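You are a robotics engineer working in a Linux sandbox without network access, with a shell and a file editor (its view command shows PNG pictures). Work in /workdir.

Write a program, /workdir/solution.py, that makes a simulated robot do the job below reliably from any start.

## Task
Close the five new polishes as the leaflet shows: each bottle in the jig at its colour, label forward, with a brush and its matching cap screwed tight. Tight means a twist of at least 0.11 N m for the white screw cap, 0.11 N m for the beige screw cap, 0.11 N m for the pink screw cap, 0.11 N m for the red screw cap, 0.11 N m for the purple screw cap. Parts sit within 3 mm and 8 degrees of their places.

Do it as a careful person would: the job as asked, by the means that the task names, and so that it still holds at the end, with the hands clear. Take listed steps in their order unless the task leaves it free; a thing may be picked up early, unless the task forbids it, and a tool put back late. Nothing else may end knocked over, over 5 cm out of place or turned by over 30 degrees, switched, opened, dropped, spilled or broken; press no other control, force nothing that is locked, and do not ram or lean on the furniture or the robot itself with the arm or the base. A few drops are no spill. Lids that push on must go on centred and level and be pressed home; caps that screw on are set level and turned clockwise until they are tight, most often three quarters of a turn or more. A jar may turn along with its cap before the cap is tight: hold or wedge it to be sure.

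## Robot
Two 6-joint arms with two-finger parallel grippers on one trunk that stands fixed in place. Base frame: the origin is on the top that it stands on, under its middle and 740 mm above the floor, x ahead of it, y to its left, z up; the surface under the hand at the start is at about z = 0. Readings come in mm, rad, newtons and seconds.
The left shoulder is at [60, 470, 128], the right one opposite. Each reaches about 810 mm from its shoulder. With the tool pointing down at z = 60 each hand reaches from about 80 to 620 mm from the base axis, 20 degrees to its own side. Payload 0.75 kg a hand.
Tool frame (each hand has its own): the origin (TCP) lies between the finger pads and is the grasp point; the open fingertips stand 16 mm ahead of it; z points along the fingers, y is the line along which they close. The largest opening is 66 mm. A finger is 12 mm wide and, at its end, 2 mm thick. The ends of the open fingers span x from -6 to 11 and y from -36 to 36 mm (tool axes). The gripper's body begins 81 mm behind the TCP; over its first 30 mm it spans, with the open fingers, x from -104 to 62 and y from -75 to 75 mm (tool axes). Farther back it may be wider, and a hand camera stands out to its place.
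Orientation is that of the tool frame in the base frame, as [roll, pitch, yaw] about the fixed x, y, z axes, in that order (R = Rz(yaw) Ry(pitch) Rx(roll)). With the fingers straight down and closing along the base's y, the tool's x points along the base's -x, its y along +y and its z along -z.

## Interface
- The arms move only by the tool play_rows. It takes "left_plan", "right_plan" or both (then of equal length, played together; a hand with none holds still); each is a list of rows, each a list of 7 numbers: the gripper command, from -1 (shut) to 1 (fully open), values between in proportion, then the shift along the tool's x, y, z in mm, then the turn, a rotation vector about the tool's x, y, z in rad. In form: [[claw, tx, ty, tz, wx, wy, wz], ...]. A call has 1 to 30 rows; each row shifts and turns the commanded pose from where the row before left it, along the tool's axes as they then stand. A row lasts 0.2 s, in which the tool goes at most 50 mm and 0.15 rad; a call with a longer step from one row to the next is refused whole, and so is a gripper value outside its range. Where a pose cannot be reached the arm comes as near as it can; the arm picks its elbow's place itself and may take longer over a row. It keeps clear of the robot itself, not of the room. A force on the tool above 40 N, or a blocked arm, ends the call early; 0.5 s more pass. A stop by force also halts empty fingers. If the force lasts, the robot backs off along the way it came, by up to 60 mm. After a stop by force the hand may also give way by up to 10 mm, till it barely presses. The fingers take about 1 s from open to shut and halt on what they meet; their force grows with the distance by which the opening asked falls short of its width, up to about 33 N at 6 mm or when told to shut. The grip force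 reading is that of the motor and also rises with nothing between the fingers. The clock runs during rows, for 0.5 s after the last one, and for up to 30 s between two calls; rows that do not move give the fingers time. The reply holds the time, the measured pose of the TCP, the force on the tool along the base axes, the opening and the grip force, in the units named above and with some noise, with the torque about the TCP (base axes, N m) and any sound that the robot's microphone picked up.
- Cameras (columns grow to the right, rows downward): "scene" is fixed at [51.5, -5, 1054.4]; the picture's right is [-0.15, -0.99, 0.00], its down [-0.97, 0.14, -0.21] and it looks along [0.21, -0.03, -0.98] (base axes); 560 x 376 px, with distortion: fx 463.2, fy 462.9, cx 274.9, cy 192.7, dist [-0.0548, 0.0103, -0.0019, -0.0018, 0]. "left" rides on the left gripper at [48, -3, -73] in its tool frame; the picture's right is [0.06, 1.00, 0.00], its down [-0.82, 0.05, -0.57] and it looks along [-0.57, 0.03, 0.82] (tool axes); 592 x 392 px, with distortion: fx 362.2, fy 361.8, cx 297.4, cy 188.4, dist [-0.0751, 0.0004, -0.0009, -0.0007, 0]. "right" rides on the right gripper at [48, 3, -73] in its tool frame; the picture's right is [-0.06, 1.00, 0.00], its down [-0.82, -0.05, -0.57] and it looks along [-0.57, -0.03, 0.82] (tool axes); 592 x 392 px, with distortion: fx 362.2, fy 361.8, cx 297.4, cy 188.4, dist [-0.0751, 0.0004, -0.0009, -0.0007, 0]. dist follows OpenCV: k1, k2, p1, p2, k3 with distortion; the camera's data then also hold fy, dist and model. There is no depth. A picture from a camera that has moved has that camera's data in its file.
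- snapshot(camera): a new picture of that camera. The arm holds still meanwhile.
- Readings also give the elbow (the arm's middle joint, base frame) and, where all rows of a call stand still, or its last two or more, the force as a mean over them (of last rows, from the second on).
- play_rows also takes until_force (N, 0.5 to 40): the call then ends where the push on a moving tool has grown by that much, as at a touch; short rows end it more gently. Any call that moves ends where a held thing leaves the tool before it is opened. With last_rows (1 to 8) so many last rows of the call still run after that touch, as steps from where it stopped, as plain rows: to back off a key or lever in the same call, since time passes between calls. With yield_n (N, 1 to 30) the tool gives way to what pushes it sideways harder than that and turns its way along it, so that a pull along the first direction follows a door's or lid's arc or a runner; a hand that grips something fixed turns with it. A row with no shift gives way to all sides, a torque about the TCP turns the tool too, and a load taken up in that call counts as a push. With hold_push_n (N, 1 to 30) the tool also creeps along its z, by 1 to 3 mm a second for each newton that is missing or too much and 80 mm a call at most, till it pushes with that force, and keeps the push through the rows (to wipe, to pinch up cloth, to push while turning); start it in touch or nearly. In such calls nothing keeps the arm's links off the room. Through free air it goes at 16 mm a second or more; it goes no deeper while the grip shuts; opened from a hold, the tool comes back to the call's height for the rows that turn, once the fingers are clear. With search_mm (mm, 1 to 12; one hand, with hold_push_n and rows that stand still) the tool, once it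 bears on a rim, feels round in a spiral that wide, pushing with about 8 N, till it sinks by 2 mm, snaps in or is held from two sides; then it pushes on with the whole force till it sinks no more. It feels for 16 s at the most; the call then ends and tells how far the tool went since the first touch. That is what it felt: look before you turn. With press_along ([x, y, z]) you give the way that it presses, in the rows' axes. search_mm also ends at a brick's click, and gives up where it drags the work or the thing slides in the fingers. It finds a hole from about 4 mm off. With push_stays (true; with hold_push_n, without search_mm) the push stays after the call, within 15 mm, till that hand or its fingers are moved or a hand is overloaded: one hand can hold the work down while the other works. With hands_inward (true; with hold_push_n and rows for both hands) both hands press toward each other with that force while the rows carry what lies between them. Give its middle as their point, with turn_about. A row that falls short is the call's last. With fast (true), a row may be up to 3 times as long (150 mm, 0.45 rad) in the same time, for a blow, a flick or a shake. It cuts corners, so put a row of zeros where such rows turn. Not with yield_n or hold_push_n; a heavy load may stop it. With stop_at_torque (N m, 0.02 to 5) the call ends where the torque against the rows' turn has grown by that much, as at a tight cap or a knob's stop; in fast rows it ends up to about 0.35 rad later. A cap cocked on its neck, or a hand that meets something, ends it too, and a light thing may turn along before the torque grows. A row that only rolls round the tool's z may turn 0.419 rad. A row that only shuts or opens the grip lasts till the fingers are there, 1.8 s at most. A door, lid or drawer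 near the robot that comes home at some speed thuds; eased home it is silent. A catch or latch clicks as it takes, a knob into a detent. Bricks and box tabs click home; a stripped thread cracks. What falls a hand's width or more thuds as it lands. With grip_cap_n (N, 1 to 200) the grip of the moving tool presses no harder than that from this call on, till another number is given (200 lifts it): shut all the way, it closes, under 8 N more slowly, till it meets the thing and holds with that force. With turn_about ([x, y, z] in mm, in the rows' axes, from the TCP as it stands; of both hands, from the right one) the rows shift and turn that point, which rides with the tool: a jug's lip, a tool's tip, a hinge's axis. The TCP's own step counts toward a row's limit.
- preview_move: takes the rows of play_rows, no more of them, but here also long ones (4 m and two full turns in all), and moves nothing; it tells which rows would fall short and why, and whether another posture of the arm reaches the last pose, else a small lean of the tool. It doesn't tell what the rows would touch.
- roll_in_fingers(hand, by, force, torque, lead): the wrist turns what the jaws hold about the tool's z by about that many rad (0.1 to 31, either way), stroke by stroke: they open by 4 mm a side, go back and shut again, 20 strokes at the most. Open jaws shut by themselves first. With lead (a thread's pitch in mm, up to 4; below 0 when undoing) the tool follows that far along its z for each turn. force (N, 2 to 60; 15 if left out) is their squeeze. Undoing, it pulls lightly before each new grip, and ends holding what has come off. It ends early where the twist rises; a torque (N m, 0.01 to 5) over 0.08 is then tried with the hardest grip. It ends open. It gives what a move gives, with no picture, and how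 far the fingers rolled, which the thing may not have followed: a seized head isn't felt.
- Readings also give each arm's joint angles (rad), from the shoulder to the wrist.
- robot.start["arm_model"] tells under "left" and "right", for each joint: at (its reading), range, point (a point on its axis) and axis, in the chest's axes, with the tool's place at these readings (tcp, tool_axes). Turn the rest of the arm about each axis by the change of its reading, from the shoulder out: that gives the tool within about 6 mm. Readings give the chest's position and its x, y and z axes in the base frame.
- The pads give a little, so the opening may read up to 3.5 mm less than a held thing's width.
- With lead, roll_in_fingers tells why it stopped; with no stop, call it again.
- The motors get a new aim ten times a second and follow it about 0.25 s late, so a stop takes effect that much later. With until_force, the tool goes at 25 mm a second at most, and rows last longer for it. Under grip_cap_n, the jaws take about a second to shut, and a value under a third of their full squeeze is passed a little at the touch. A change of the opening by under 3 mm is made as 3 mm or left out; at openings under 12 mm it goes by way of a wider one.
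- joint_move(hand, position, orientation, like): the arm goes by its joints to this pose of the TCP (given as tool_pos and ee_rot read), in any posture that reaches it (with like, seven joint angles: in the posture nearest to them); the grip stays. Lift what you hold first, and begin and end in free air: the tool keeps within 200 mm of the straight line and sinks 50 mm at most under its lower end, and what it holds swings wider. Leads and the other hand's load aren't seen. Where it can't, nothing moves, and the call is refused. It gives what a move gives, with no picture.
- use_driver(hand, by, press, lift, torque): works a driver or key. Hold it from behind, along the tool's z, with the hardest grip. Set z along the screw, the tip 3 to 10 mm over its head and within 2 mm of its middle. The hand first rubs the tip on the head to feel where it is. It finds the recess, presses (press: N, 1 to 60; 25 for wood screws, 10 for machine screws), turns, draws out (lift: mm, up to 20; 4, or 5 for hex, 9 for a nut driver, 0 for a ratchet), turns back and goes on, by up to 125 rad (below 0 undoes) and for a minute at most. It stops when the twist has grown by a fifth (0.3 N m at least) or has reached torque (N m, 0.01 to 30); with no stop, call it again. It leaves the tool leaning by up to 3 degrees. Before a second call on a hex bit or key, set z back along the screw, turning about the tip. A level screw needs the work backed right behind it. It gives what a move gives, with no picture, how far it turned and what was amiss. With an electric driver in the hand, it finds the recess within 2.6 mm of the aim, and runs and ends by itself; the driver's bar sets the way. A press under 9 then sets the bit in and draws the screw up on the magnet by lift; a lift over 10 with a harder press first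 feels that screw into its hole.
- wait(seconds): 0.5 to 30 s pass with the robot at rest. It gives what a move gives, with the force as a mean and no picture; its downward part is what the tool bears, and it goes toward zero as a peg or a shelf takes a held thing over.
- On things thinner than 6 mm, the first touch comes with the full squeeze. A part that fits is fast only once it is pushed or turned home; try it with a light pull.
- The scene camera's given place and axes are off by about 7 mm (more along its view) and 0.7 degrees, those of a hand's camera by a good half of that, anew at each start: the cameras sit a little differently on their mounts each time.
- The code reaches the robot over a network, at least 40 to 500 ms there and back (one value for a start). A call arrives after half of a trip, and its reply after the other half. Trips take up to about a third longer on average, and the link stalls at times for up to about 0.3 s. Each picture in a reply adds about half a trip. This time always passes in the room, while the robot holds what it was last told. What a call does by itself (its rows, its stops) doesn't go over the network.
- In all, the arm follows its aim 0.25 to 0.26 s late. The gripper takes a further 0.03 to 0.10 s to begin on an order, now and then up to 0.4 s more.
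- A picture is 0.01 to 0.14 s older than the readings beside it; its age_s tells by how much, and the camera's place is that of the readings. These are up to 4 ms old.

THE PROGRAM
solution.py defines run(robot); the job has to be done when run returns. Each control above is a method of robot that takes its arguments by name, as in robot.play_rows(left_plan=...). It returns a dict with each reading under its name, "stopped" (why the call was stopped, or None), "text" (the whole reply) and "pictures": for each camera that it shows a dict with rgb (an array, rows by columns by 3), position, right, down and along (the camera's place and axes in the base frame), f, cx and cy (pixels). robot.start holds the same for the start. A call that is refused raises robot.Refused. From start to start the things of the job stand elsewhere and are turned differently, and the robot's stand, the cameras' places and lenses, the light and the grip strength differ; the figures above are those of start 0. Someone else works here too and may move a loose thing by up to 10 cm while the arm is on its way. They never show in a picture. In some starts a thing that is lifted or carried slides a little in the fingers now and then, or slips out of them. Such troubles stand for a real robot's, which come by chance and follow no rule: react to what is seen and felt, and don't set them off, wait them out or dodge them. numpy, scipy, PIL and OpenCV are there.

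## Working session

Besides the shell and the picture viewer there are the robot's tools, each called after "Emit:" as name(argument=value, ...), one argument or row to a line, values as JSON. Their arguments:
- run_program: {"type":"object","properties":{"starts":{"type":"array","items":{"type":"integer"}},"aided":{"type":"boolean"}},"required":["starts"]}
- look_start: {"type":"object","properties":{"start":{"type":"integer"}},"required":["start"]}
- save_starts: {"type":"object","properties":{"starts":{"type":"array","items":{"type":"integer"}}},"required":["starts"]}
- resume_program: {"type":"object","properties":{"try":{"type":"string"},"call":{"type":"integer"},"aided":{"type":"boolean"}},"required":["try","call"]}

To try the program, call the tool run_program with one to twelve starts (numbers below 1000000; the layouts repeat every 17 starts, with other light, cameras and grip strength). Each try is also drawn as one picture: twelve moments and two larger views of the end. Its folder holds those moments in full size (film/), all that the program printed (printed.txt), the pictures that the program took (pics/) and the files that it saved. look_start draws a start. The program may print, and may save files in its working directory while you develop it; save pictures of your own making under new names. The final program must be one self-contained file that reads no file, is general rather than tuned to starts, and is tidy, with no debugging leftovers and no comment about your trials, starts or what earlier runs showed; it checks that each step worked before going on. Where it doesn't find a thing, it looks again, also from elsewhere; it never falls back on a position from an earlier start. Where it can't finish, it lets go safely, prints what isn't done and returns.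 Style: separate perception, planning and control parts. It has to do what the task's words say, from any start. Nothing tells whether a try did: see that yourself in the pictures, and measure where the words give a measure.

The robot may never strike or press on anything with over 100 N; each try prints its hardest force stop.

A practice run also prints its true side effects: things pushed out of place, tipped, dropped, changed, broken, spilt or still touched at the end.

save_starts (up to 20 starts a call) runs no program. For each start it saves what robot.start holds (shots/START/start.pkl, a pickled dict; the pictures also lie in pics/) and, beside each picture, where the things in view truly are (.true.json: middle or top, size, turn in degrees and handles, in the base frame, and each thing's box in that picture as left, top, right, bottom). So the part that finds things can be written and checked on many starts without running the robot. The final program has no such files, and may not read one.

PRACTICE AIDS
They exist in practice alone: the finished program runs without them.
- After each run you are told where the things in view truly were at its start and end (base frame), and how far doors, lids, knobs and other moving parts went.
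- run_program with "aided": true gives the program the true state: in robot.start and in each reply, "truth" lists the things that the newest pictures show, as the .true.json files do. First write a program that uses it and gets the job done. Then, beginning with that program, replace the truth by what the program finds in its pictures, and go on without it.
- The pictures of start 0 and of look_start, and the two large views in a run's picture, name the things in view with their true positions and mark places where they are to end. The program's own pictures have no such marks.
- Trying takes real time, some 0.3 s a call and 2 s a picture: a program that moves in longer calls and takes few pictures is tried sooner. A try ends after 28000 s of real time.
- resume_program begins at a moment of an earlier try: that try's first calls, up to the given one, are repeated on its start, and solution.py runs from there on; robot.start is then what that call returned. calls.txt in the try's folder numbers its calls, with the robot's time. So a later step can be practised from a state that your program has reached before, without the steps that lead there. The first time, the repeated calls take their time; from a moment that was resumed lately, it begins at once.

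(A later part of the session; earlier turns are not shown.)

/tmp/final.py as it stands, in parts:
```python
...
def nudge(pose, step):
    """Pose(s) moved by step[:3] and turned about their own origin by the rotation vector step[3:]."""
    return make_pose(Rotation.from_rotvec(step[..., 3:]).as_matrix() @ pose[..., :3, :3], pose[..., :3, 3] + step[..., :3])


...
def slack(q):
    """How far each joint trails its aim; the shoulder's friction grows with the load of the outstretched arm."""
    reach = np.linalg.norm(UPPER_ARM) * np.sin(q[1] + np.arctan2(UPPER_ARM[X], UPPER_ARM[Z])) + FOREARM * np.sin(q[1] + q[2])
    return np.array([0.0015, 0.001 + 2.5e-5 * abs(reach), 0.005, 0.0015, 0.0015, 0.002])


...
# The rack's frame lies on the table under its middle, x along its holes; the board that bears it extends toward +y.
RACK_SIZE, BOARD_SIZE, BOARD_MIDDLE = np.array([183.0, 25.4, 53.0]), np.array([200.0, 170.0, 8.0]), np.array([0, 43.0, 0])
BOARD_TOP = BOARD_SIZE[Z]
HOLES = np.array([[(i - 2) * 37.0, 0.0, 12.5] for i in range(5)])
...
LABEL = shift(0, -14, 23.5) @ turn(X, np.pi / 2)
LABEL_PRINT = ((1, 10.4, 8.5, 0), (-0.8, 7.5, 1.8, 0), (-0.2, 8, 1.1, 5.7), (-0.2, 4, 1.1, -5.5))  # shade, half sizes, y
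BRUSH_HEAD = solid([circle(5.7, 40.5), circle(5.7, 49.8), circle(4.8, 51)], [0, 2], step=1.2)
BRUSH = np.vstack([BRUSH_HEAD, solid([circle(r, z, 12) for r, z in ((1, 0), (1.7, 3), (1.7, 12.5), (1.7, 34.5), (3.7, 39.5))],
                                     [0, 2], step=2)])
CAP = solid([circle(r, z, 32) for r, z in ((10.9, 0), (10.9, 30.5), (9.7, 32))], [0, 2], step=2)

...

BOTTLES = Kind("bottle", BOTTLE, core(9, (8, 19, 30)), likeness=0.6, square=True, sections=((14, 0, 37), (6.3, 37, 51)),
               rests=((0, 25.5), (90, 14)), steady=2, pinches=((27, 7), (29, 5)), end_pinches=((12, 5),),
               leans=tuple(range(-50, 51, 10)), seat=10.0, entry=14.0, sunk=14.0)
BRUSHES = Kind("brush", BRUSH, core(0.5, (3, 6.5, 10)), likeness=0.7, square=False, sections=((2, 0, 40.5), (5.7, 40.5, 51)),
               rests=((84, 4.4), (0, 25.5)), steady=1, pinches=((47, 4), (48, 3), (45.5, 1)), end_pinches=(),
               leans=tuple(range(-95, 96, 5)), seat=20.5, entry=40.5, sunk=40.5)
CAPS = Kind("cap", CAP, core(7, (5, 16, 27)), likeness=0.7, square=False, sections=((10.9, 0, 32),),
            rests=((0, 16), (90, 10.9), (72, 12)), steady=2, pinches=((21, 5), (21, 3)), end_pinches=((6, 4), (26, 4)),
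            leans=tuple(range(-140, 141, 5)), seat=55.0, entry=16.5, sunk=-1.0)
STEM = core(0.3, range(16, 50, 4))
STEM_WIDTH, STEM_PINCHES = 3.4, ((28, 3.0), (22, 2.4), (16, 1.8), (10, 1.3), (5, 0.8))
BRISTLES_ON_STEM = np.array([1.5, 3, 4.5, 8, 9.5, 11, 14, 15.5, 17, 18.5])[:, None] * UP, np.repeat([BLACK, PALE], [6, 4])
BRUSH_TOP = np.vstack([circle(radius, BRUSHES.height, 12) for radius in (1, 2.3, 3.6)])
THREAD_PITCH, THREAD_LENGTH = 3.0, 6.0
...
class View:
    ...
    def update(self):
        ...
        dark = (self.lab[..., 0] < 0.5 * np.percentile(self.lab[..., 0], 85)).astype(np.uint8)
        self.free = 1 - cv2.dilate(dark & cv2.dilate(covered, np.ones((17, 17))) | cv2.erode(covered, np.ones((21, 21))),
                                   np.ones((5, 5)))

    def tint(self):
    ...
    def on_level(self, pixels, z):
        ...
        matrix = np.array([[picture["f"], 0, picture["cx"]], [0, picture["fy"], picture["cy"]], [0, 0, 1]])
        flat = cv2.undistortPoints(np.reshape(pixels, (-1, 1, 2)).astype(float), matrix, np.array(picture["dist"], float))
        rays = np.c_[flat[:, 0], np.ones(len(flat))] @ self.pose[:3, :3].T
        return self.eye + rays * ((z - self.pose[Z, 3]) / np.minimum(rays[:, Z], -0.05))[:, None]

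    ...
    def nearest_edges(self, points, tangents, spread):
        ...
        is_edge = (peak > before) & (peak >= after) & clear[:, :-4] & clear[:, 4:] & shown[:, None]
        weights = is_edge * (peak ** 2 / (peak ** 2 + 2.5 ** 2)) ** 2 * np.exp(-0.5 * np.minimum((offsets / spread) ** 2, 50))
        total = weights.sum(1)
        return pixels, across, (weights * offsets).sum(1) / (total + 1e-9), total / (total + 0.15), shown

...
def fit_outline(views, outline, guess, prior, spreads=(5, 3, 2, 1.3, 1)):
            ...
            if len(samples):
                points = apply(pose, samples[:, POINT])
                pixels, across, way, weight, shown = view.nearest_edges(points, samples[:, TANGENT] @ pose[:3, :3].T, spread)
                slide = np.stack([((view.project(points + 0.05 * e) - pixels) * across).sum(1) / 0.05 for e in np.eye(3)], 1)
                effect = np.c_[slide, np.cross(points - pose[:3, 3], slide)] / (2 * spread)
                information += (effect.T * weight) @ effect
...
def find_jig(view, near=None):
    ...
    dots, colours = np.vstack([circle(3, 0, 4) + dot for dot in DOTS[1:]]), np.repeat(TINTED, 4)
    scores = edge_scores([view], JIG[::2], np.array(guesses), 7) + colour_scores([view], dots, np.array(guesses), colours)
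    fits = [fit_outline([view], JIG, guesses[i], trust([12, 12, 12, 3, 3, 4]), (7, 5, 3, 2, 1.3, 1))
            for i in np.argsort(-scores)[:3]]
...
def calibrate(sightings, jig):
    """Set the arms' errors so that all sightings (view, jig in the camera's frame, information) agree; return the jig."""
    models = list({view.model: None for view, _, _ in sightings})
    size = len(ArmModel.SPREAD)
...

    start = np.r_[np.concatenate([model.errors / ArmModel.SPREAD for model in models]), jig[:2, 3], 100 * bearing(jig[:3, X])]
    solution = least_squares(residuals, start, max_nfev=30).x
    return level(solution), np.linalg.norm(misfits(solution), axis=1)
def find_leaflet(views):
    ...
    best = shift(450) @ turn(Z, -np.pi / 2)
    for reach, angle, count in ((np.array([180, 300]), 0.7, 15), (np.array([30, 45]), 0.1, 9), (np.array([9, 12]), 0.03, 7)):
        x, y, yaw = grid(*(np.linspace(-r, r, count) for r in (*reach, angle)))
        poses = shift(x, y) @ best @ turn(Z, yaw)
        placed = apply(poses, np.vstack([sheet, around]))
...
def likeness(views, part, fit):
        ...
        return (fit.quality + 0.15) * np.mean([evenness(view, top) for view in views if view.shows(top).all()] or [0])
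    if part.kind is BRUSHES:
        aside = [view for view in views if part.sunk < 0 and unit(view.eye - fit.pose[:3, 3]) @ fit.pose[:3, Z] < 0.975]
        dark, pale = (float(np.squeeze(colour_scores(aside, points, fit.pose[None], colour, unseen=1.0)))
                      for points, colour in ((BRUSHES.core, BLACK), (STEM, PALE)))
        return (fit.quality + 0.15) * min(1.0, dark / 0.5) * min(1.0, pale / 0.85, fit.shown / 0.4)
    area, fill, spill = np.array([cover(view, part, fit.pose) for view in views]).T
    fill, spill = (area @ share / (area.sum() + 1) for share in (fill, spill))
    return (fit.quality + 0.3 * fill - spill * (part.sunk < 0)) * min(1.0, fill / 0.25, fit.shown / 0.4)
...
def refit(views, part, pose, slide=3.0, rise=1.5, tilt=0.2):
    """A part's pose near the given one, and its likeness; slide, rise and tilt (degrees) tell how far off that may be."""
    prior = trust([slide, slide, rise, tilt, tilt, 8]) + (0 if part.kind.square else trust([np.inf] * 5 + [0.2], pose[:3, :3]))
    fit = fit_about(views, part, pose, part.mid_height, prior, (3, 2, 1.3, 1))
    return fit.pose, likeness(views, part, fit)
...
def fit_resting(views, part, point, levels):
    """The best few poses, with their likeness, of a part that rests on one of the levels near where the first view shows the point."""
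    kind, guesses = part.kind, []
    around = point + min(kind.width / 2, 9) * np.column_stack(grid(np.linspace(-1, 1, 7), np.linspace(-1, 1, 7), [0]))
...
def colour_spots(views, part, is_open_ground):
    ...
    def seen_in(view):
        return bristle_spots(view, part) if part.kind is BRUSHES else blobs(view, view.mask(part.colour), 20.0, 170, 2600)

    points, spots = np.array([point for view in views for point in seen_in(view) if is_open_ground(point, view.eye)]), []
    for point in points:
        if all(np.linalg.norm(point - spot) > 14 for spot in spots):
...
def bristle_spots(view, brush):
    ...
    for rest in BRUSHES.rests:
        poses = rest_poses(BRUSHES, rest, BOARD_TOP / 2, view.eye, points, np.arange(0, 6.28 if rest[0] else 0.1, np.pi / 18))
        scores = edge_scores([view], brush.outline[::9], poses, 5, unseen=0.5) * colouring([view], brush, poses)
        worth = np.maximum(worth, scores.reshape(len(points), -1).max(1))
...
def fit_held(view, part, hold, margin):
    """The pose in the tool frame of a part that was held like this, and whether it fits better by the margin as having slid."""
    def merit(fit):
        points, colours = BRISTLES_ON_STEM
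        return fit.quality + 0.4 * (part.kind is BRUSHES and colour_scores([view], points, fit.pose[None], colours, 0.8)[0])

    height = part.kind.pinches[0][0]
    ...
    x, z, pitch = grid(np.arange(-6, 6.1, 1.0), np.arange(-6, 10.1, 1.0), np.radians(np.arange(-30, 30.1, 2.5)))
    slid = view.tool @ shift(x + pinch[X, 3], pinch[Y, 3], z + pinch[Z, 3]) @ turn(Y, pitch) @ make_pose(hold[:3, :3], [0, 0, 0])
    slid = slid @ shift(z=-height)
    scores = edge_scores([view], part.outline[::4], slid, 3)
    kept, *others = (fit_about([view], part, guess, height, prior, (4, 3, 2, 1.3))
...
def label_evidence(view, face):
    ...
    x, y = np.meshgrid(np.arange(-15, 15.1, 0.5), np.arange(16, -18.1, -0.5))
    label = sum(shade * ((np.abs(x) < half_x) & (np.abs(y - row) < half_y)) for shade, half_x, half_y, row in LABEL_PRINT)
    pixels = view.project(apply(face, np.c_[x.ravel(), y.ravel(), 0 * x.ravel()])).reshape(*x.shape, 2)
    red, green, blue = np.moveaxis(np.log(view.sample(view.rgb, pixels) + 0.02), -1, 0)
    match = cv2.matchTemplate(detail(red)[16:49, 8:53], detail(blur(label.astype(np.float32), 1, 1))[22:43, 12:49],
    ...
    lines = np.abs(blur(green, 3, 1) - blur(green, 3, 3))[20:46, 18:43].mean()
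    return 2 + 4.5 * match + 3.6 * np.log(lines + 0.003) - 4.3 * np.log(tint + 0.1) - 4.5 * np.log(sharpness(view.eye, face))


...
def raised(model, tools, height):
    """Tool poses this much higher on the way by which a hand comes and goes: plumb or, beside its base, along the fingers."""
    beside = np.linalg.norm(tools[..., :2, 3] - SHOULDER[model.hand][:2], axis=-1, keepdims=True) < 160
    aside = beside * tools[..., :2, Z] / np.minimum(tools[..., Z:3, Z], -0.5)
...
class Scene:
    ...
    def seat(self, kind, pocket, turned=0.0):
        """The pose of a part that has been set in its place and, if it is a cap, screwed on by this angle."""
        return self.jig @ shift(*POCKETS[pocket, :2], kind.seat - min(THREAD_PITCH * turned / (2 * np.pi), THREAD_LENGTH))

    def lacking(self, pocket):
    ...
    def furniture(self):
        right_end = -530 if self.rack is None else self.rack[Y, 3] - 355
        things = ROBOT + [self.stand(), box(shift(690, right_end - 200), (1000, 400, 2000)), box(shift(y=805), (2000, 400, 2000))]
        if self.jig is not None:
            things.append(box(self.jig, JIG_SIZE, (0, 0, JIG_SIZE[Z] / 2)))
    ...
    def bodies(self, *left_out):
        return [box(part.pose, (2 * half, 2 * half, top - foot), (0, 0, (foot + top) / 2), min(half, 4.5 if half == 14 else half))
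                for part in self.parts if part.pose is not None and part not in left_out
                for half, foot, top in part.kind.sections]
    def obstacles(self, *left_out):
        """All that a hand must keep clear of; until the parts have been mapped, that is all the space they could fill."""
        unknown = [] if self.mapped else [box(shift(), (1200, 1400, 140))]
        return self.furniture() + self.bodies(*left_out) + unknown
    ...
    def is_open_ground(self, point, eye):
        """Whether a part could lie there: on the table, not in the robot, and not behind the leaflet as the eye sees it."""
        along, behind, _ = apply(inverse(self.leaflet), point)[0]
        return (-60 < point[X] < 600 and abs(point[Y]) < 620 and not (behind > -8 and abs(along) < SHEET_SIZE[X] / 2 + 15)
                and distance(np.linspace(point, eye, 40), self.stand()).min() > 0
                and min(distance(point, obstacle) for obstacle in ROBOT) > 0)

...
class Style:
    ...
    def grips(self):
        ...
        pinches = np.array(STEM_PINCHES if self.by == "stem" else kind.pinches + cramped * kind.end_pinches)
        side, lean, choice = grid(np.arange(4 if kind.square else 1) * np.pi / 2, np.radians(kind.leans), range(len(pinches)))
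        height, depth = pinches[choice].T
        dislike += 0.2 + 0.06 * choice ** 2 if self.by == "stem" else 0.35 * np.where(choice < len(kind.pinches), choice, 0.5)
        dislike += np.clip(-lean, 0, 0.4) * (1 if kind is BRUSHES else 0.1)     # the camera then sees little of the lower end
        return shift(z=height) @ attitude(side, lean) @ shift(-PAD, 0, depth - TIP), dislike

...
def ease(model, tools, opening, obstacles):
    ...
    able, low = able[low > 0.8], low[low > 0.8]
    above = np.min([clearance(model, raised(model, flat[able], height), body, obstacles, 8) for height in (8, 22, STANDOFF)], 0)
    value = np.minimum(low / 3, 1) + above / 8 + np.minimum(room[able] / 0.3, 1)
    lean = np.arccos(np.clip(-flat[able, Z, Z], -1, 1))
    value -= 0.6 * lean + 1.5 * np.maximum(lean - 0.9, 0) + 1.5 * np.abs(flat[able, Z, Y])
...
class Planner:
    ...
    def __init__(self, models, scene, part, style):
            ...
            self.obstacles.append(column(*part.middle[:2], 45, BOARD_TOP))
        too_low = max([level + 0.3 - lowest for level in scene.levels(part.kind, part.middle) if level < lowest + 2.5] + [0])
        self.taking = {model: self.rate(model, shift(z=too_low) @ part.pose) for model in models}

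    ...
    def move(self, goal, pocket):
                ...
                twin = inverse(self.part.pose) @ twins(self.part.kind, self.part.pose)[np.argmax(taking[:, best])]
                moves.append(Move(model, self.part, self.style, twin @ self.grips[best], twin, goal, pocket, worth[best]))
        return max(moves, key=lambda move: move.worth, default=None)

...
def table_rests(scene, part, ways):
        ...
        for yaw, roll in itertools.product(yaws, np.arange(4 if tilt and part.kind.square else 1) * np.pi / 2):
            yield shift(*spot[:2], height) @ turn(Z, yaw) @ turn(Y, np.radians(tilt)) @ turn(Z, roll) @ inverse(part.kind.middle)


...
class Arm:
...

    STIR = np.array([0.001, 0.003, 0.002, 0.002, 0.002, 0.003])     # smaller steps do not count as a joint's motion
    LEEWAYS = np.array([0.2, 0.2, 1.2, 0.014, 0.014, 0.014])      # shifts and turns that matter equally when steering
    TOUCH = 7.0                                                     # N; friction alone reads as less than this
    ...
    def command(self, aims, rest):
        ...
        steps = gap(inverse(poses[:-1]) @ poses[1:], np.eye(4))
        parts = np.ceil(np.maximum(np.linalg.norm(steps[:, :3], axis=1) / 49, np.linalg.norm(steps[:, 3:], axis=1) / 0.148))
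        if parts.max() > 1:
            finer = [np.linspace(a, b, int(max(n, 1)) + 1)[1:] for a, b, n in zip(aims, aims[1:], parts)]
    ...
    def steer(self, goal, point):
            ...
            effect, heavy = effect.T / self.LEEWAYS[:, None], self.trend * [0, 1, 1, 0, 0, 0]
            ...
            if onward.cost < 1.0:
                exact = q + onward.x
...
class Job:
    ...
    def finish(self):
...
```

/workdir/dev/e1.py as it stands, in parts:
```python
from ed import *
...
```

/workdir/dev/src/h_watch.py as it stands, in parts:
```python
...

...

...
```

```bash
cd /workdir/dev; cp -r src /tmp/src_before; cat > e8.py <<'E'
from ed import *
def S(f,*pairs):
    for a,b in zip(pairs[::2],pairs[1::2]): sub(f,a,b)
S('a_geometry.py',
'''    return make_pose(Rotation.from_rotvec(step[..., 3:]).as_matrix() @ pose[..., :3, :3], pose[..., :3, 3] + step[..., :3])
''','''    axes = Rotation.from_rotvec(step[..., 3:]).as_matrix() @ pose[..., :3, :3]
    return make_pose(axes, pose[..., :3, 3] + step[..., :3])
''',
'''    reach = np.linalg.norm(UPPER_ARM) * np.sin(q[1] + np.arctan2(UPPER_ARM[X], UPPER_ARM[Z])) + FOREARM * np.sin(q[1] + q[2])
''','''    reach = UPPER_ARM[X] * np.cos(q[1]) + UPPER_ARM[Z] * np.sin(q[1]) + FOREARM * np.sin(q[1] + q[2])
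''')
S('b_shapes.py',
'''RACK_SIZE, BOARD_SIZE, BOARD_MIDDLE = np.array([183.0, 25.4, 53.0]), np.array([200.0, 170.0, 8.0]), np.array([0, 43.0, 0])
''','''RACK_SIZE = np.array([183.0, 25.4, 53.0])
BOARD_SIZE, BOARD_MIDDLE = np.array([200.0, 170.0, 8.0]), np.array([0, 43.0, 0])
''',
'''LABEL_PRINT = ((1, 10.4, 8.5, 0), (-0.8, 7.5, 1.8, 0), (-0.2, 8, 1.1, 5.7), (-0.2, 4, 1.1, -5.5))  # shade, half sizes, y
''','''# The label and its three lines of text: shade, half width, half height, y.
LABEL_PRINT = ((1, 10.4, 8.5, 0), (-0.8, 7.5, 1.8, 0), (-0.2, 8, 1.1, 5.7), (-0.2, 4, 1.1, -5.5))
''',
'''BRUSH = np.vstack([BRUSH_HEAD, solid([circle(r, z, 12) for r, z in ((1, 0), (1.7, 3), (1.7, 12.5), (1.7, 34.5), (3.7, 39.5))],
                                     [0, 2], step=2)])
''','''BRUSH_SHAFT = ((1, 0), (1.7, 3), (1.7, 12.5), (1.7, 34.5), (3.7, 39.5))
BRUSH = np.vstack([BRUSH_HEAD, solid([circle(r, z, 12) for r, z in BRUSH_SHAFT], [0, 2], step=2)])
''',
'''BRISTLES_ON_STEM = np.array([1.5, 3, 4.5, 8, 9.5, 11, 14, 15.5, 17, 18.5])[:, None] * UP, np.repeat([BLACK, PALE], [6, 4])
''','''BRISTLES_ON_STEM = np.outer([1.5, 3, 4.5, 8, 9.5, 11, 14, 15.5, 17, 18.5], UP), np.repeat([BLACK, PALE], [6, 4])
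''')
between('b_shapes.py','BOTTLES = Kind(','STEM = core','''BOTTLES = Kind("bottle", BOTTLE, core(9, (8, 19, 30)), likeness=0.6, square=True,
               sections=((14, 0, 37), (6.3, 37, 51)), rests=((0, 25.5), (90, 14)), steady=2,
               pinches=((27, 7), (29, 5)), end_pinches=((12, 5),), leans=tuple(range(-50, 51, 10)),
               seat=10.0, entry=14.0, sunk=14.0)
BRUSHES = Kind("brush", BRUSH, core(0.5, (3, 6.5, 10)), likeness=0.7, square=False,
               sections=((2, 0, 40.5), (5.7, 40.5, 51)), rests=((84, 4.4), (0, 25.5)), steady=1,
               pinches=((47, 4), (48, 3), (45.5, 1)), end_pinches=(), leans=tuple(range(-95, 96, 5)),
               seat=20.5, entry=40.5, sunk=40.5)
CAPS = Kind("cap", CAP, core(7, (5, 16, 27)), likeness=0.7, square=False,
            sections=((10.9, 0, 32),), rests=((0, 16), (90, 10.9), (72, 12)), steady=2,
            pinches=((21, 5), (21, 3)), end_pinches=((6, 4), (26, 4)), leans=tuple(range(-140, 141, 5)),
            seat=55.0, entry=16.5, sunk=-1.0)
''')
S('c_vision.py',
'''        self.free = 1 - cv2.dilate(dark & cv2.dilate(covered, np.ones((17, 17))) | cv2.erode(covered, np.ones((21, 21))),
                                   np.ones((5, 5)))
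''','''        fingers = dark & cv2.dilate(covered, np.ones((17, 17))) | cv2.erode(covered, np.ones((21, 21)))
        self.free = 1 - cv2.dilate(fingers, np.ones((5, 5)))
''',
'''        flat = cv2.undistortPoints(np.reshape(pixels, (-1, 1, 2)).astype(float), matrix, np.array(picture["dist"], float))
''','''        pixels = np.reshape(pixels, (-1, 1, 2)).astype(float)
        flat = cv2.undistortPoints(pixels, matrix, np.array(picture["dist"], float))
''',
'''        weights = is_edge * (peak ** 2 / (peak ** 2 + 2.5 ** 2)) ** 2 * np.exp(-0.5 * np.minimum((offsets / spread) ** 2, 50))
''','''        nearness = np.exp(-0.5 * np.minimum((offsets / spread) ** 2, 50))
        weights = is_edge * (peak ** 2 / (peak ** 2 + 2.5 ** 2)) ** 2 * nearness
''',
'''                points = apply(pose, samples[:, POINT])
                pixels, across, way, weight, shown = view.nearest_edges(points, samples[:, TANGENT] @ pose[:3, :3].T, spread)
                slide = np.stack([((view.project(points + 0.05 * e) - pixels) * across).sum(1) / 0.05 for e in np.eye(3)], 1)
''','''                points, tangents = apply(pose, samples[:, POINT]), samples[:, TANGENT] @ pose[:3, :3].T
                pixels, across, way, weight, shown = view.nearest_edges(points, tangents, spread)
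                slide = np.stack([((view.project(points + 0.05 * axis) - pixels) * across).sum(1) / 0.05
                                  for axis in np.eye(3)], 1)
''')
S('d_things.py',
'''    scores = edge_scores([view], JIG[::2], np.array(guesses), 7) + colour_scores([view], dots, np.array(guesses), colours)
''','''    guesses = np.array(guesses)
    scores = edge_scores([view], JIG[::2], guesses, 7) + colour_scores([view], dots, guesses, colours)
''',
'''    """Set the arms' errors so that all sightings (view, jig in the camera's frame, information) agree; return the jig."""
''','''    """Set the arms' errors so that all sightings (view, jig in the camera's frame, information) agree.

    Returns the jig's pose and each sighting's misfit.
    """
''',
'''    start = np.r_[np.concatenate([model.errors / ArmModel.SPREAD for model in models]), jig[:2, 3], 100 * bearing(jig[:3, X])]
''','''    errors = np.concatenate([model.errors / ArmModel.SPREAD for model in models])
    start = np.r_[errors, jig[:2, 3], 100 * bearing(jig[:3, X])]
''',
'''    for reach, angle, count in ((np.array([180, 300]), 0.7, 15), (np.array([30, 45]), 0.1, 9), (np.array([9, 12]), 0.03, 7)):
        x, y, yaw = grid(*(np.linspace(-r, r, count) for r in (*reach, angle)))
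''','''    for reaches, count in (((180, 300, 0.7), 15), ((30, 45, 0.1), 9), ((9, 12, 0.03), 7)):
        x, y, yaw = grid(*(np.linspace(-reach, reach, count) for reach in reaches))
''',
'''    """A part's pose near the given one, and its likeness; slide, rise and tilt (degrees) tell how far off that may be."""
    prior = trust([slide, slide, rise, tilt, tilt, 8]) + (0 if part.kind.square else trust([np.inf] * 5 + [0.2], pose[:3, :3]))
''','''    """A part's pose and likeness, by a pose that may be off by about slide, rise and tilt (degrees)."""
    prior = trust([slide, slide, rise, tilt, tilt, 8])
    if not part.kind.square:
        prior += trust([np.inf] * 5 + [0.2], pose[:3, :3])
''',
'''    """The best few poses, with their likeness, of a part that rests on one of the levels near where the first view shows the point."""
''','''    """The best few poses and likenesses of a part that rests on one of the levels, near the point in the first view."""
''',
'''        return bristle_spots(view, part) if part.kind is BRUSHES else blobs(view, view.mask(part.colour), 20.0, 170, 2600)

    points, spots = np.array([point for view in views for point in seen_in(view) if is_open_ground(point, view.eye)]), []
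''','''        if part.kind is BRUSHES:
            return bristle_spots(view, part)
        return blobs(view, view.mask(part.colour), 20.0, 170, 2600)

    points = np.array([point for view in views for point in seen_in(view) if is_open_ground(point, view.eye)])
    spots = []
''',
'''        poses = rest_poses(BRUSHES, rest, BOARD_TOP / 2, view.eye, points, np.arange(0, 6.28 if rest[0] else 0.1, np.pi / 18))
''','''        yaws = np.arange(0, 6.28 if rest[0] else 0.1, np.pi / 18)
        poses = rest_poses(BRUSHES, rest, BOARD_TOP / 2, view.eye, points, yaws)
''',
'''    """The pose in the tool frame of a part that was held like this, and whether it fits better by the margin as having slid."""
''','''    """The pose in the tool frame of a part that was held like this, and whether it has slid.

    It counts as having slid where another pose fits the picture better by the margin.
    """
''',
'''        return fit.quality + 0.4 * (part.kind is BRUSHES and colour_scores([view], points, fit.pose[None], colours, 0.8)[0])
''','''        bristles = colour_scores([view], points, fit.pose[None], colours, 0.8)[0] if part.kind is BRUSHES else 0.0
        return fit.quality + 0.4 * bristles
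''',
'''    slid = view.tool @ shift(x + pinch[X, 3], pinch[Y, 3], z + pinch[Z, 3]) @ turn(Y, pitch) @ make_pose(hold[:3, :3], [0, 0, 0])
    slid = slid @ shift(z=-height)
''','''    slid = view.tool @ shift(x + pinch[X, 3], pinch[Y, 3], z + pinch[Z, 3]) @ turn(Y, pitch)
    slid = slid @ make_pose(hold[:3, :3], [0, 0, 0]) @ shift(z=-height)
''',
'''    label = sum(shade * ((np.abs(x) < half_x) & (np.abs(y - row) < half_y)) for shade, half_x, half_y, row in LABEL_PRINT)
''','''    label = sum(shade * ((np.abs(x) < half_x) & (np.abs(y - row) < half_y))
                for shade, half_x, half_y, row in LABEL_PRINT)
''',
'''    return 2 + 4.5 * match + 3.6 * np.log(lines + 0.003) - 4.3 * np.log(tint + 0.1) - 4.5 * np.log(sharpness(view.eye, face))
''','''    return 2 + 4.5 * match + np.log([lines + 0.003, tint + 0.1, sharpness(view.eye, face)]) @ [3.6, -4.3, -4.5]
''')
S('e_space.py',
'''    """Tool poses this much higher on the way by which a hand comes and goes: plumb or, beside its base, along the fingers."""
''','''    """Tool poses this much higher on a hand's way down: plumb or, beside the arm's base, along the fingers."""
''')
S('f_plan.py',
'''        return self.jig @ shift(*POCKETS[pocket, :2], kind.seat - min(THREAD_PITCH * turned / (2 * np.pi), THREAD_LENGTH))
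''','''        screwed = min(THREAD_PITCH * turned / (2 * np.pi), THREAD_LENGTH)
        return self.jig @ shift(*POCKETS[pocket, :2], kind.seat - screwed)
''',
'''        things = ROBOT + [self.stand(), box(shift(690, right_end - 200), (1000, 400, 2000)), box(shift(y=805), (2000, 400, 2000))]
''','''        beyond_the_ends = [box(shift(690, right_end - 200), (1000, 400, 2000)), box(shift(y=805), (2000, 400, 2000))]
        things = ROBOT + [self.stand()] + beyond_the_ends
''',
'''        return [box(part.pose, (2 * half, 2 * half, top - foot), (0, 0, (foot + top) / 2), min(half, 4.5 if half == 14 else half))
''','''        return [box(part.pose, (2 * half, 2 * half, top - foot), (0, 0, (foot + top) / 2), 4.5 if half == 14 else half)
''',
'''that is all the space they could fill."""
        unknown''','''all the space they could fill."""
        unknown''',
'''        """Whether a part could lie there: on the table, not in the robot, and not behind the leaflet as the eye sees it."""
''','''        """Whether a part could lie there: on the table, not in the robot, and not hidden by the leaflet."""
''',
'''        return (-60 < point[X] < 600 and abs(point[Y]) < 620 and not (behind > -8 and abs(along) < SHEET_SIZE[X] / 2 + 15)
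''','''        return (-60 < point[X] < 600 and abs(point[Y]) < 620
                and not (behind > -8 and abs(along) < SHEET_SIZE[X] / 2 + 15)
''',
'''        side, lean, choice = grid(np.arange(4 if kind.square else 1) * np.pi / 2, np.radians(kind.leans), range(len(pinches)))
''','''        sides = np.arange(4 if kind.square else 1) * np.pi / 2
        side, lean, choice = grid(sides, np.radians(kind.leans), range(len(pinches)))
''',
'''        dislike += 0.2 + 0.06 * choice ** 2 if self.by == "stem" else 0.35 * np.where(choice < len(kind.pinches), choice, 0.5)
        dislike += np.clip(-lean, 0, 0.4) * (1 if kind is BRUSHES else 0.1)     # the camera then sees little of the lower end
''','''        if self.by == "stem":
            dislike += 0.2 + 0.06 * choice ** 2
        else:
            dislike += 0.35 * np.where(choice < len(kind.pinches), choice, 0.5)
        dislike += np.clip(-lean, 0, 0.4) * (1 if kind is BRUSHES else 0.1)     # the camera then misses the lower end
''',
'''    above = np.min([clearance(model, raised(model, flat[able], height), body, obstacles, 8) for height in (8, 22, STANDOFF)], 0)
''','''    above = np.min([clearance(model, raised(model, flat[able], height), body, obstacles, 8)
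                    for height in (8, 22, STANDOFF)], 0)
''',
'''        too_low = max([level + 0.3 - lowest for level in scene.levels(part.kind, part.middle) if level < lowest + 2.5] + [0])
''','''        below = [level for level in scene.levels(part.kind, part.middle) if level < lowest + 2.5]
        too_low = max([level + 0.3 - lowest for level in below] + [0])
''',
'''                moves.append(Move(model, self.part, self.style, twin @ self.grips[best], twin, goal, pocket, worth[best]))
''','''                grip = twin @ self.grips[best]
                moves.append(Move(model, self.part, self.style, grip, twin, goal, pocket, worth[best]))
''',
'''            yield shift(*spot[:2], height) @ turn(Z, yaw) @ turn(Y, np.radians(tilt)) @ turn(Z, roll) @ inverse(part.kind.middle)
''','''            middle = shift(*spot[:2], height) @ turn(Z, yaw) @ turn(Y, np.radians(tilt)) @ turn(Z, roll)
            yield middle @ inverse(part.kind.middle)
''')
S('g_arm.py',
'''        parts = np.ceil(np.maximum(np.linalg.norm(steps[:, :3], axis=1) / 49, np.linalg.norm(steps[:, 3:], axis=1) / 0.148))
''','''        parts = np.ceil((np.linalg.norm(steps.reshape(-1, 2, 3), axis=2) / self.LONGEST_ROW).max(1))
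''',
'''    STIR = np.array([0.001''','''    LONGEST_ROW = (49.0, 0.148)                                     # its shift and its turn
    STIR = np.array([0.001''',
'''0.014, 0.014])      # shifts and turns that matter equally when steering''','''0.014, 0.014])        # shifts and turns that count alike in steering''',
'''            onward = lsq_linear(effect, effect @ (exact - q), (np.where(heavy > 0, 0, -1), np.where(heavy < 0, 0, 1)), "bvls")
''','''            bounds = np.where(heavy > 0, 0, -1), np.where(heavy < 0, 0, 1)
            onward = lsq_linear(effect, effect @ (exact - q), bounds, "bvls")
''')
S('h_watch.py',
'''        part.pose, part.sunk, part.pocket, part.views, part.looks = guess.pose, guess.sunk, guess.pocket, guess.views, guess.looks
        part.last = None
''','''        part.pose, part.sunk, part.pocket, part.last = guess.pose, guess.sunk, guess.pocket, None
        part.views, part.looks = guess.views, guess.looks
''',
'''        options = [[(None, 0.0)] + [(guess, like) for guess, like in self.guesses(views, part) if like > part.kind.likeness]
''','''        options = [[(None, 0.0)] + [found for found in self.guesses(views, part) if found[1] > part.kind.likeness]
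''',
'''            if like > part.kind.plausible and np.linalg.norm(np.diff(apply(np.array([alone, pose]), part.mid_height * UP), axis=0)) < 2.5:
''','''            apart = np.linalg.norm(apply(alone, part.mid_height * UP) - apply(pose, part.mid_height * UP))
            if like > part.kind.plausible and apart < 2.5:
''',
'''        if fit.quality > 0.5 and fit.shown > 0.3 and np.abs(apply(fit.pose, HOLES) - apply(scene.rack, HOLES)).max() > 1.5:
''','''        moved = np.abs(apply(fit.pose, HOLES) - apply(scene.rack, HOLES)).max()
        if fit.quality > 0.5 and fit.shown > 0.3 and moved > 1.5:
''',
'''            tools = viewpoints(arm.model, middle, np.arange(0, 6.28, np.pi / 8), np.radians([-25, -10, 5, 20, 30]), [165, 190, 220])
''','''            tools = viewpoints(arm.model, middle, np.arange(0, 6.28, np.pi / 8), np.radians([-25, -10, 5, 20, 30]),
                               [165, 190, 220])
''',
'''                     + 2.0 * unhidden(eye, middle + circle(7, 0, 4), blinds) - np.linalg.norm(eye - middle) / 150 for eye in eyes]
''','''                     + 2.0 * unhidden(eye, middle + circle(7, 0, 4), blinds) - np.linalg.norm(eye - middle) / 150
                     for eye in eyes]
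''')
S('i_hands.py',
'''            before = part.pose
            if not self.watch.observe(arm.snap(), part) or np.abs(gap(part.pose, before) / [12, 12, 12, 0.4, 0.4, 0.4]).max() > 1:
''','''            before = part.pose
            in_place = self.watch.observe(arm.snap(), part)
            if not in_place or np.any(np.abs(gap(part.pose, before)) > [12, 12, 12, 0.4, 0.4, 0.4]):
''')
S('j_job.py',
'''        undone = {BOTTLES: "its bottle is not in the jig", BRUSHES: "it has no brush", CAPS: "its cap is not screwed tight"}
''','''        undone = {BOTTLES: "its bottle is not in the jig", BRUSHES: "it has no brush", CAPS: "its cap is not tight"}
''')
E
python e8.py; python final.py /tmp/final.py; awk 'length($0)>120' /tmp/final.py; sed -i 's/018_start3/022_start22/' t68.py; grep -c "MAP" ../runs/022_start22/out.txt; timeout 550 python t68.py 2>&1 | tail -32
```

```text
2227 lines; longest 120
[]
1
study purple bottle ok 3 3
setback: the purple bottle is not where it was put
carry setback the purple bottle did not get to its place 3 37
search ok 7 51
None False
study brush ok 2 54
setback: the brush is not where it was put
carry setback the brush did not get to its place 3 91
search ok 4 104
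None False
study purple cap setback the purple cap could not be made out 12 126
setback: the purple cap is not where it was put
carry setback the purple cap did not get to its place 2 164
put_down ok 2 194
search ok 5 207
None False
screw setback the purple cap does not get tight 0 254
True
tighten ok 0 259
feel ok 0 260
white polish: not done, its bottle is not in the jig
beige polish: not done, its bottle is not in the jig
pink polish: not done, its bottle is not in the jig
red polish: not done, its bottle is not in the jig
purple polish: not done, its cap is not tight
```

```bash
cd /workdir/dev && ls && cat build.sh && wc -l src/* && ls /workdir /workdir/runs | tail -40
```

```text
a.png
b.png
base0.py
base1.py
brush_seat.npy
build.sh
cal
cal_saved.py
col.pkl
ctl1.py
devlog.py
e1.py
e2.py
e3.py
e4.py
e5.py
e6.py
e7.py
e8.py
ed.py
ends.pkl
eng.py
exp1.py
exp2.py
exp3.py
exp4.py
exp5.py
exp6.py
exp7.py
exp8.py
final.py
geo.py
guard.pkl
lib.py
log.pkl
m0.png
m1.png
mont.py
out.txt
parts.pkl
plot.py
show.sh
sight.pkl
src
src_017
src_021
src_022
src_023
src_025
src_027
src_028
src_029
t1.py
t10.py
t100.py
t101.py
t102.py
t11.py
t12.py
t13.py
t14.py
t15.py
t16.py
t17.py
t18.py
t19.py
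t2.py
t20.py
t21.py
t22.py
t23.py
t24.py
t25.py
t26.py
t27.py
t28.py
t29.py
t3.py
t30.py
t31.py
t32.py
t33.py
t34.py
t35.py
t36.py
t37.py
t38.py
t39.py
t4.py
t40.py
t41.py
t42.py
t43.py
t44.py
t45.py
t46.py
t47.py
t48.py
t49.py
t5.py
t50.py
t51.py
t52.py
t53.py
t54.py
t55.py
t56.py
t57.py
t58.py
t59.py
t6.py
t60.py
t61.py
t62.py
t63.py
t64.py
t65.py
t66.py
t67.py
t68.py
t7.py
t70.py
t71.py
t72.py
t73.py
t74.py
t75.py
t76.py
t77.py
t78.py
t79.py
t8.py
t80.py
t81.py
t82.py
t83.py
t84.py
t85.py
t86.py
t87.py
t88.py
t89.py
t9.py
t90.py
t91.py
t92.py
t92a.txt
t92b.txt
t93.py
t94.py
t95.py
t96.py
t97.py
t98.py
t99.py
tracks.pkl
truths.pkl
cd /workdir/dev; cat src/[a-z]_*.py devlog.py > ../solution.py; python -m pyflakes ../solution.py 2>/dev/null; python -c "compile(open('/workdir/solution.py').read(),'s','exec')"; wc -l ../solution.py
   150 src/a_geometry.py
   156 src/b_shapes.py
   203 src/c_vision.py
   408 src/d_things.py
   125 src/e_space.py
   307 src/f_plan.py
   186 src/g_arm.py
   384 src/h_watch.py
   263 src/i_hands.py
    80 src/j_job.py
  2262 total
025_start28
025_start29
025_start31
025_start32
025_start36
025_start43
026_start28
027_start100019
027_start100022
027_start30
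027_start33
027_start34
027_start37
027_start40
027_start41
027_start45
027_start53
027_start60
028_start100023
028_start100024
028_start100025
028_start100026
028_start100027
028_start100029
028_start100030
028_start100032
028_start100033
028_start100039
028_start62
028_start79
029_start100023
029_start100025
029_start100029
029_start100030
029_start100039
029_start100041
029_start200001
029_start200002
029_start200003
029_start200004
```

```bash
cd /workdir/dev && sh build.sh && cat devlog.py && cat final.py
```

```text
2289 ../solution.py


import pickle as _pk, time as _tm
_N=[0]; _OUT=open('out.txt','w'); _LOGF=open('log.pkl','wb'); _TRUTH={}
np.set_printoptions(precision=2,suppress=True,linewidth=200,legacy='1.25')
def say(*a): print(f'[{_N[0]-1}]',*a,file=_OUT,flush=True)
def _log(n,k,r):
    r=dict(r); r['pictures']={c:{**p,'rgb':cv2.imencode('.png',p['rgb'])[1]} for c,p in r.get('pictures',{}).items()}
    _pk.dump((n,k,r),_LOGF); _LOGF.flush(); _N[0]+=1
    if 'truth' in r: _TRUTH['last']=r['truth']
class _Spy:
    def __init__(s,r): s.r=r; s.start=r.start; s.Refused=r.Refused; _log('start',{},r.start)
    def __getattr__(s,n):
        f=getattr(s.r,n)
        def g(**k):
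            r=f(**k); _log(n,k,r)
            if r.get('stopped') or 'sound' in r.get('text',''): say('   !!',str(r.get('stopped'))[:75],[l for l in r['text'].split('\n') if 'sound' in l])
            return r
        return g
_run=run
def run(robot):
    t=_tm.process_time()
    try: _run(_Spy(robot))
    except Exception:
        import traceback; say(traceback.format_exc()); print('CRASH',traceback.format_exc().strip().split('\n')[-1])
    finally:
        import resource; say('cpu',_tm.process_time()-t,'MB',resource.getrusage(0).ru_maxrss//1024)
import glob,re,sys,ast
src=''.join(open(f).read() for f in sorted(glob.glob('/workdir/dev/src/[a-z]_*.py')))
out=''.join(l for l in src.splitlines(True) if not l.strip().startswith('say(') and not l.rstrip().endswith('#D'))
tree=ast.parse(out); assert 'say(' not in out
path=sys.argv[1] if len(sys.argv)>1 else '/workdir/solution.py'
open(path,'w').write(out); print(len(out.splitlines()),'lines; longest',max(map(len,out.splitlines())))
words=re.findall(r'\w+',out)
from collections import Counter
C=Counter(words)
for n in ast.walk(tree):
    if isinstance(n,(ast.FunctionDef,ast.ClassDef)) and C[n.name]<2 and not n.name.startswith('__'): print('unused def',n.name)
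    if isinstance(n,ast.Name) and isinstance(n.ctx,ast.Store) and C[n.id]<2: print('unused name',n.id,n.lineno)
    if isinstance(n,ast.Attribute) and isinstance(n.ctx,ast.Store) and C[n.attr]<2: print('unused attr',n.attr,n.lineno)
    if isinstance(n,ast.alias) and C[n.asname or n.name]<2: print('unused import',n.name)
    if isinstance(n,ast.FunctionDef):
        loads={m.id for m in ast.walk(n) if isinstance(m,ast.Name) and isinstance(m.ctx,ast.Load)}
        for v in {m.id for m in ast.walk(n) if isinstance(m,ast.Name) and isinstance(m.ctx,ast.Store)}|{a.arg for a in n.args.args}:
            if v not in loads and v not in('_','self'): print('unused local',n.name,v)
print([ (i+1,len(l)) for i,l in enumerate(out.splitlines()) if len(l)>125])
```

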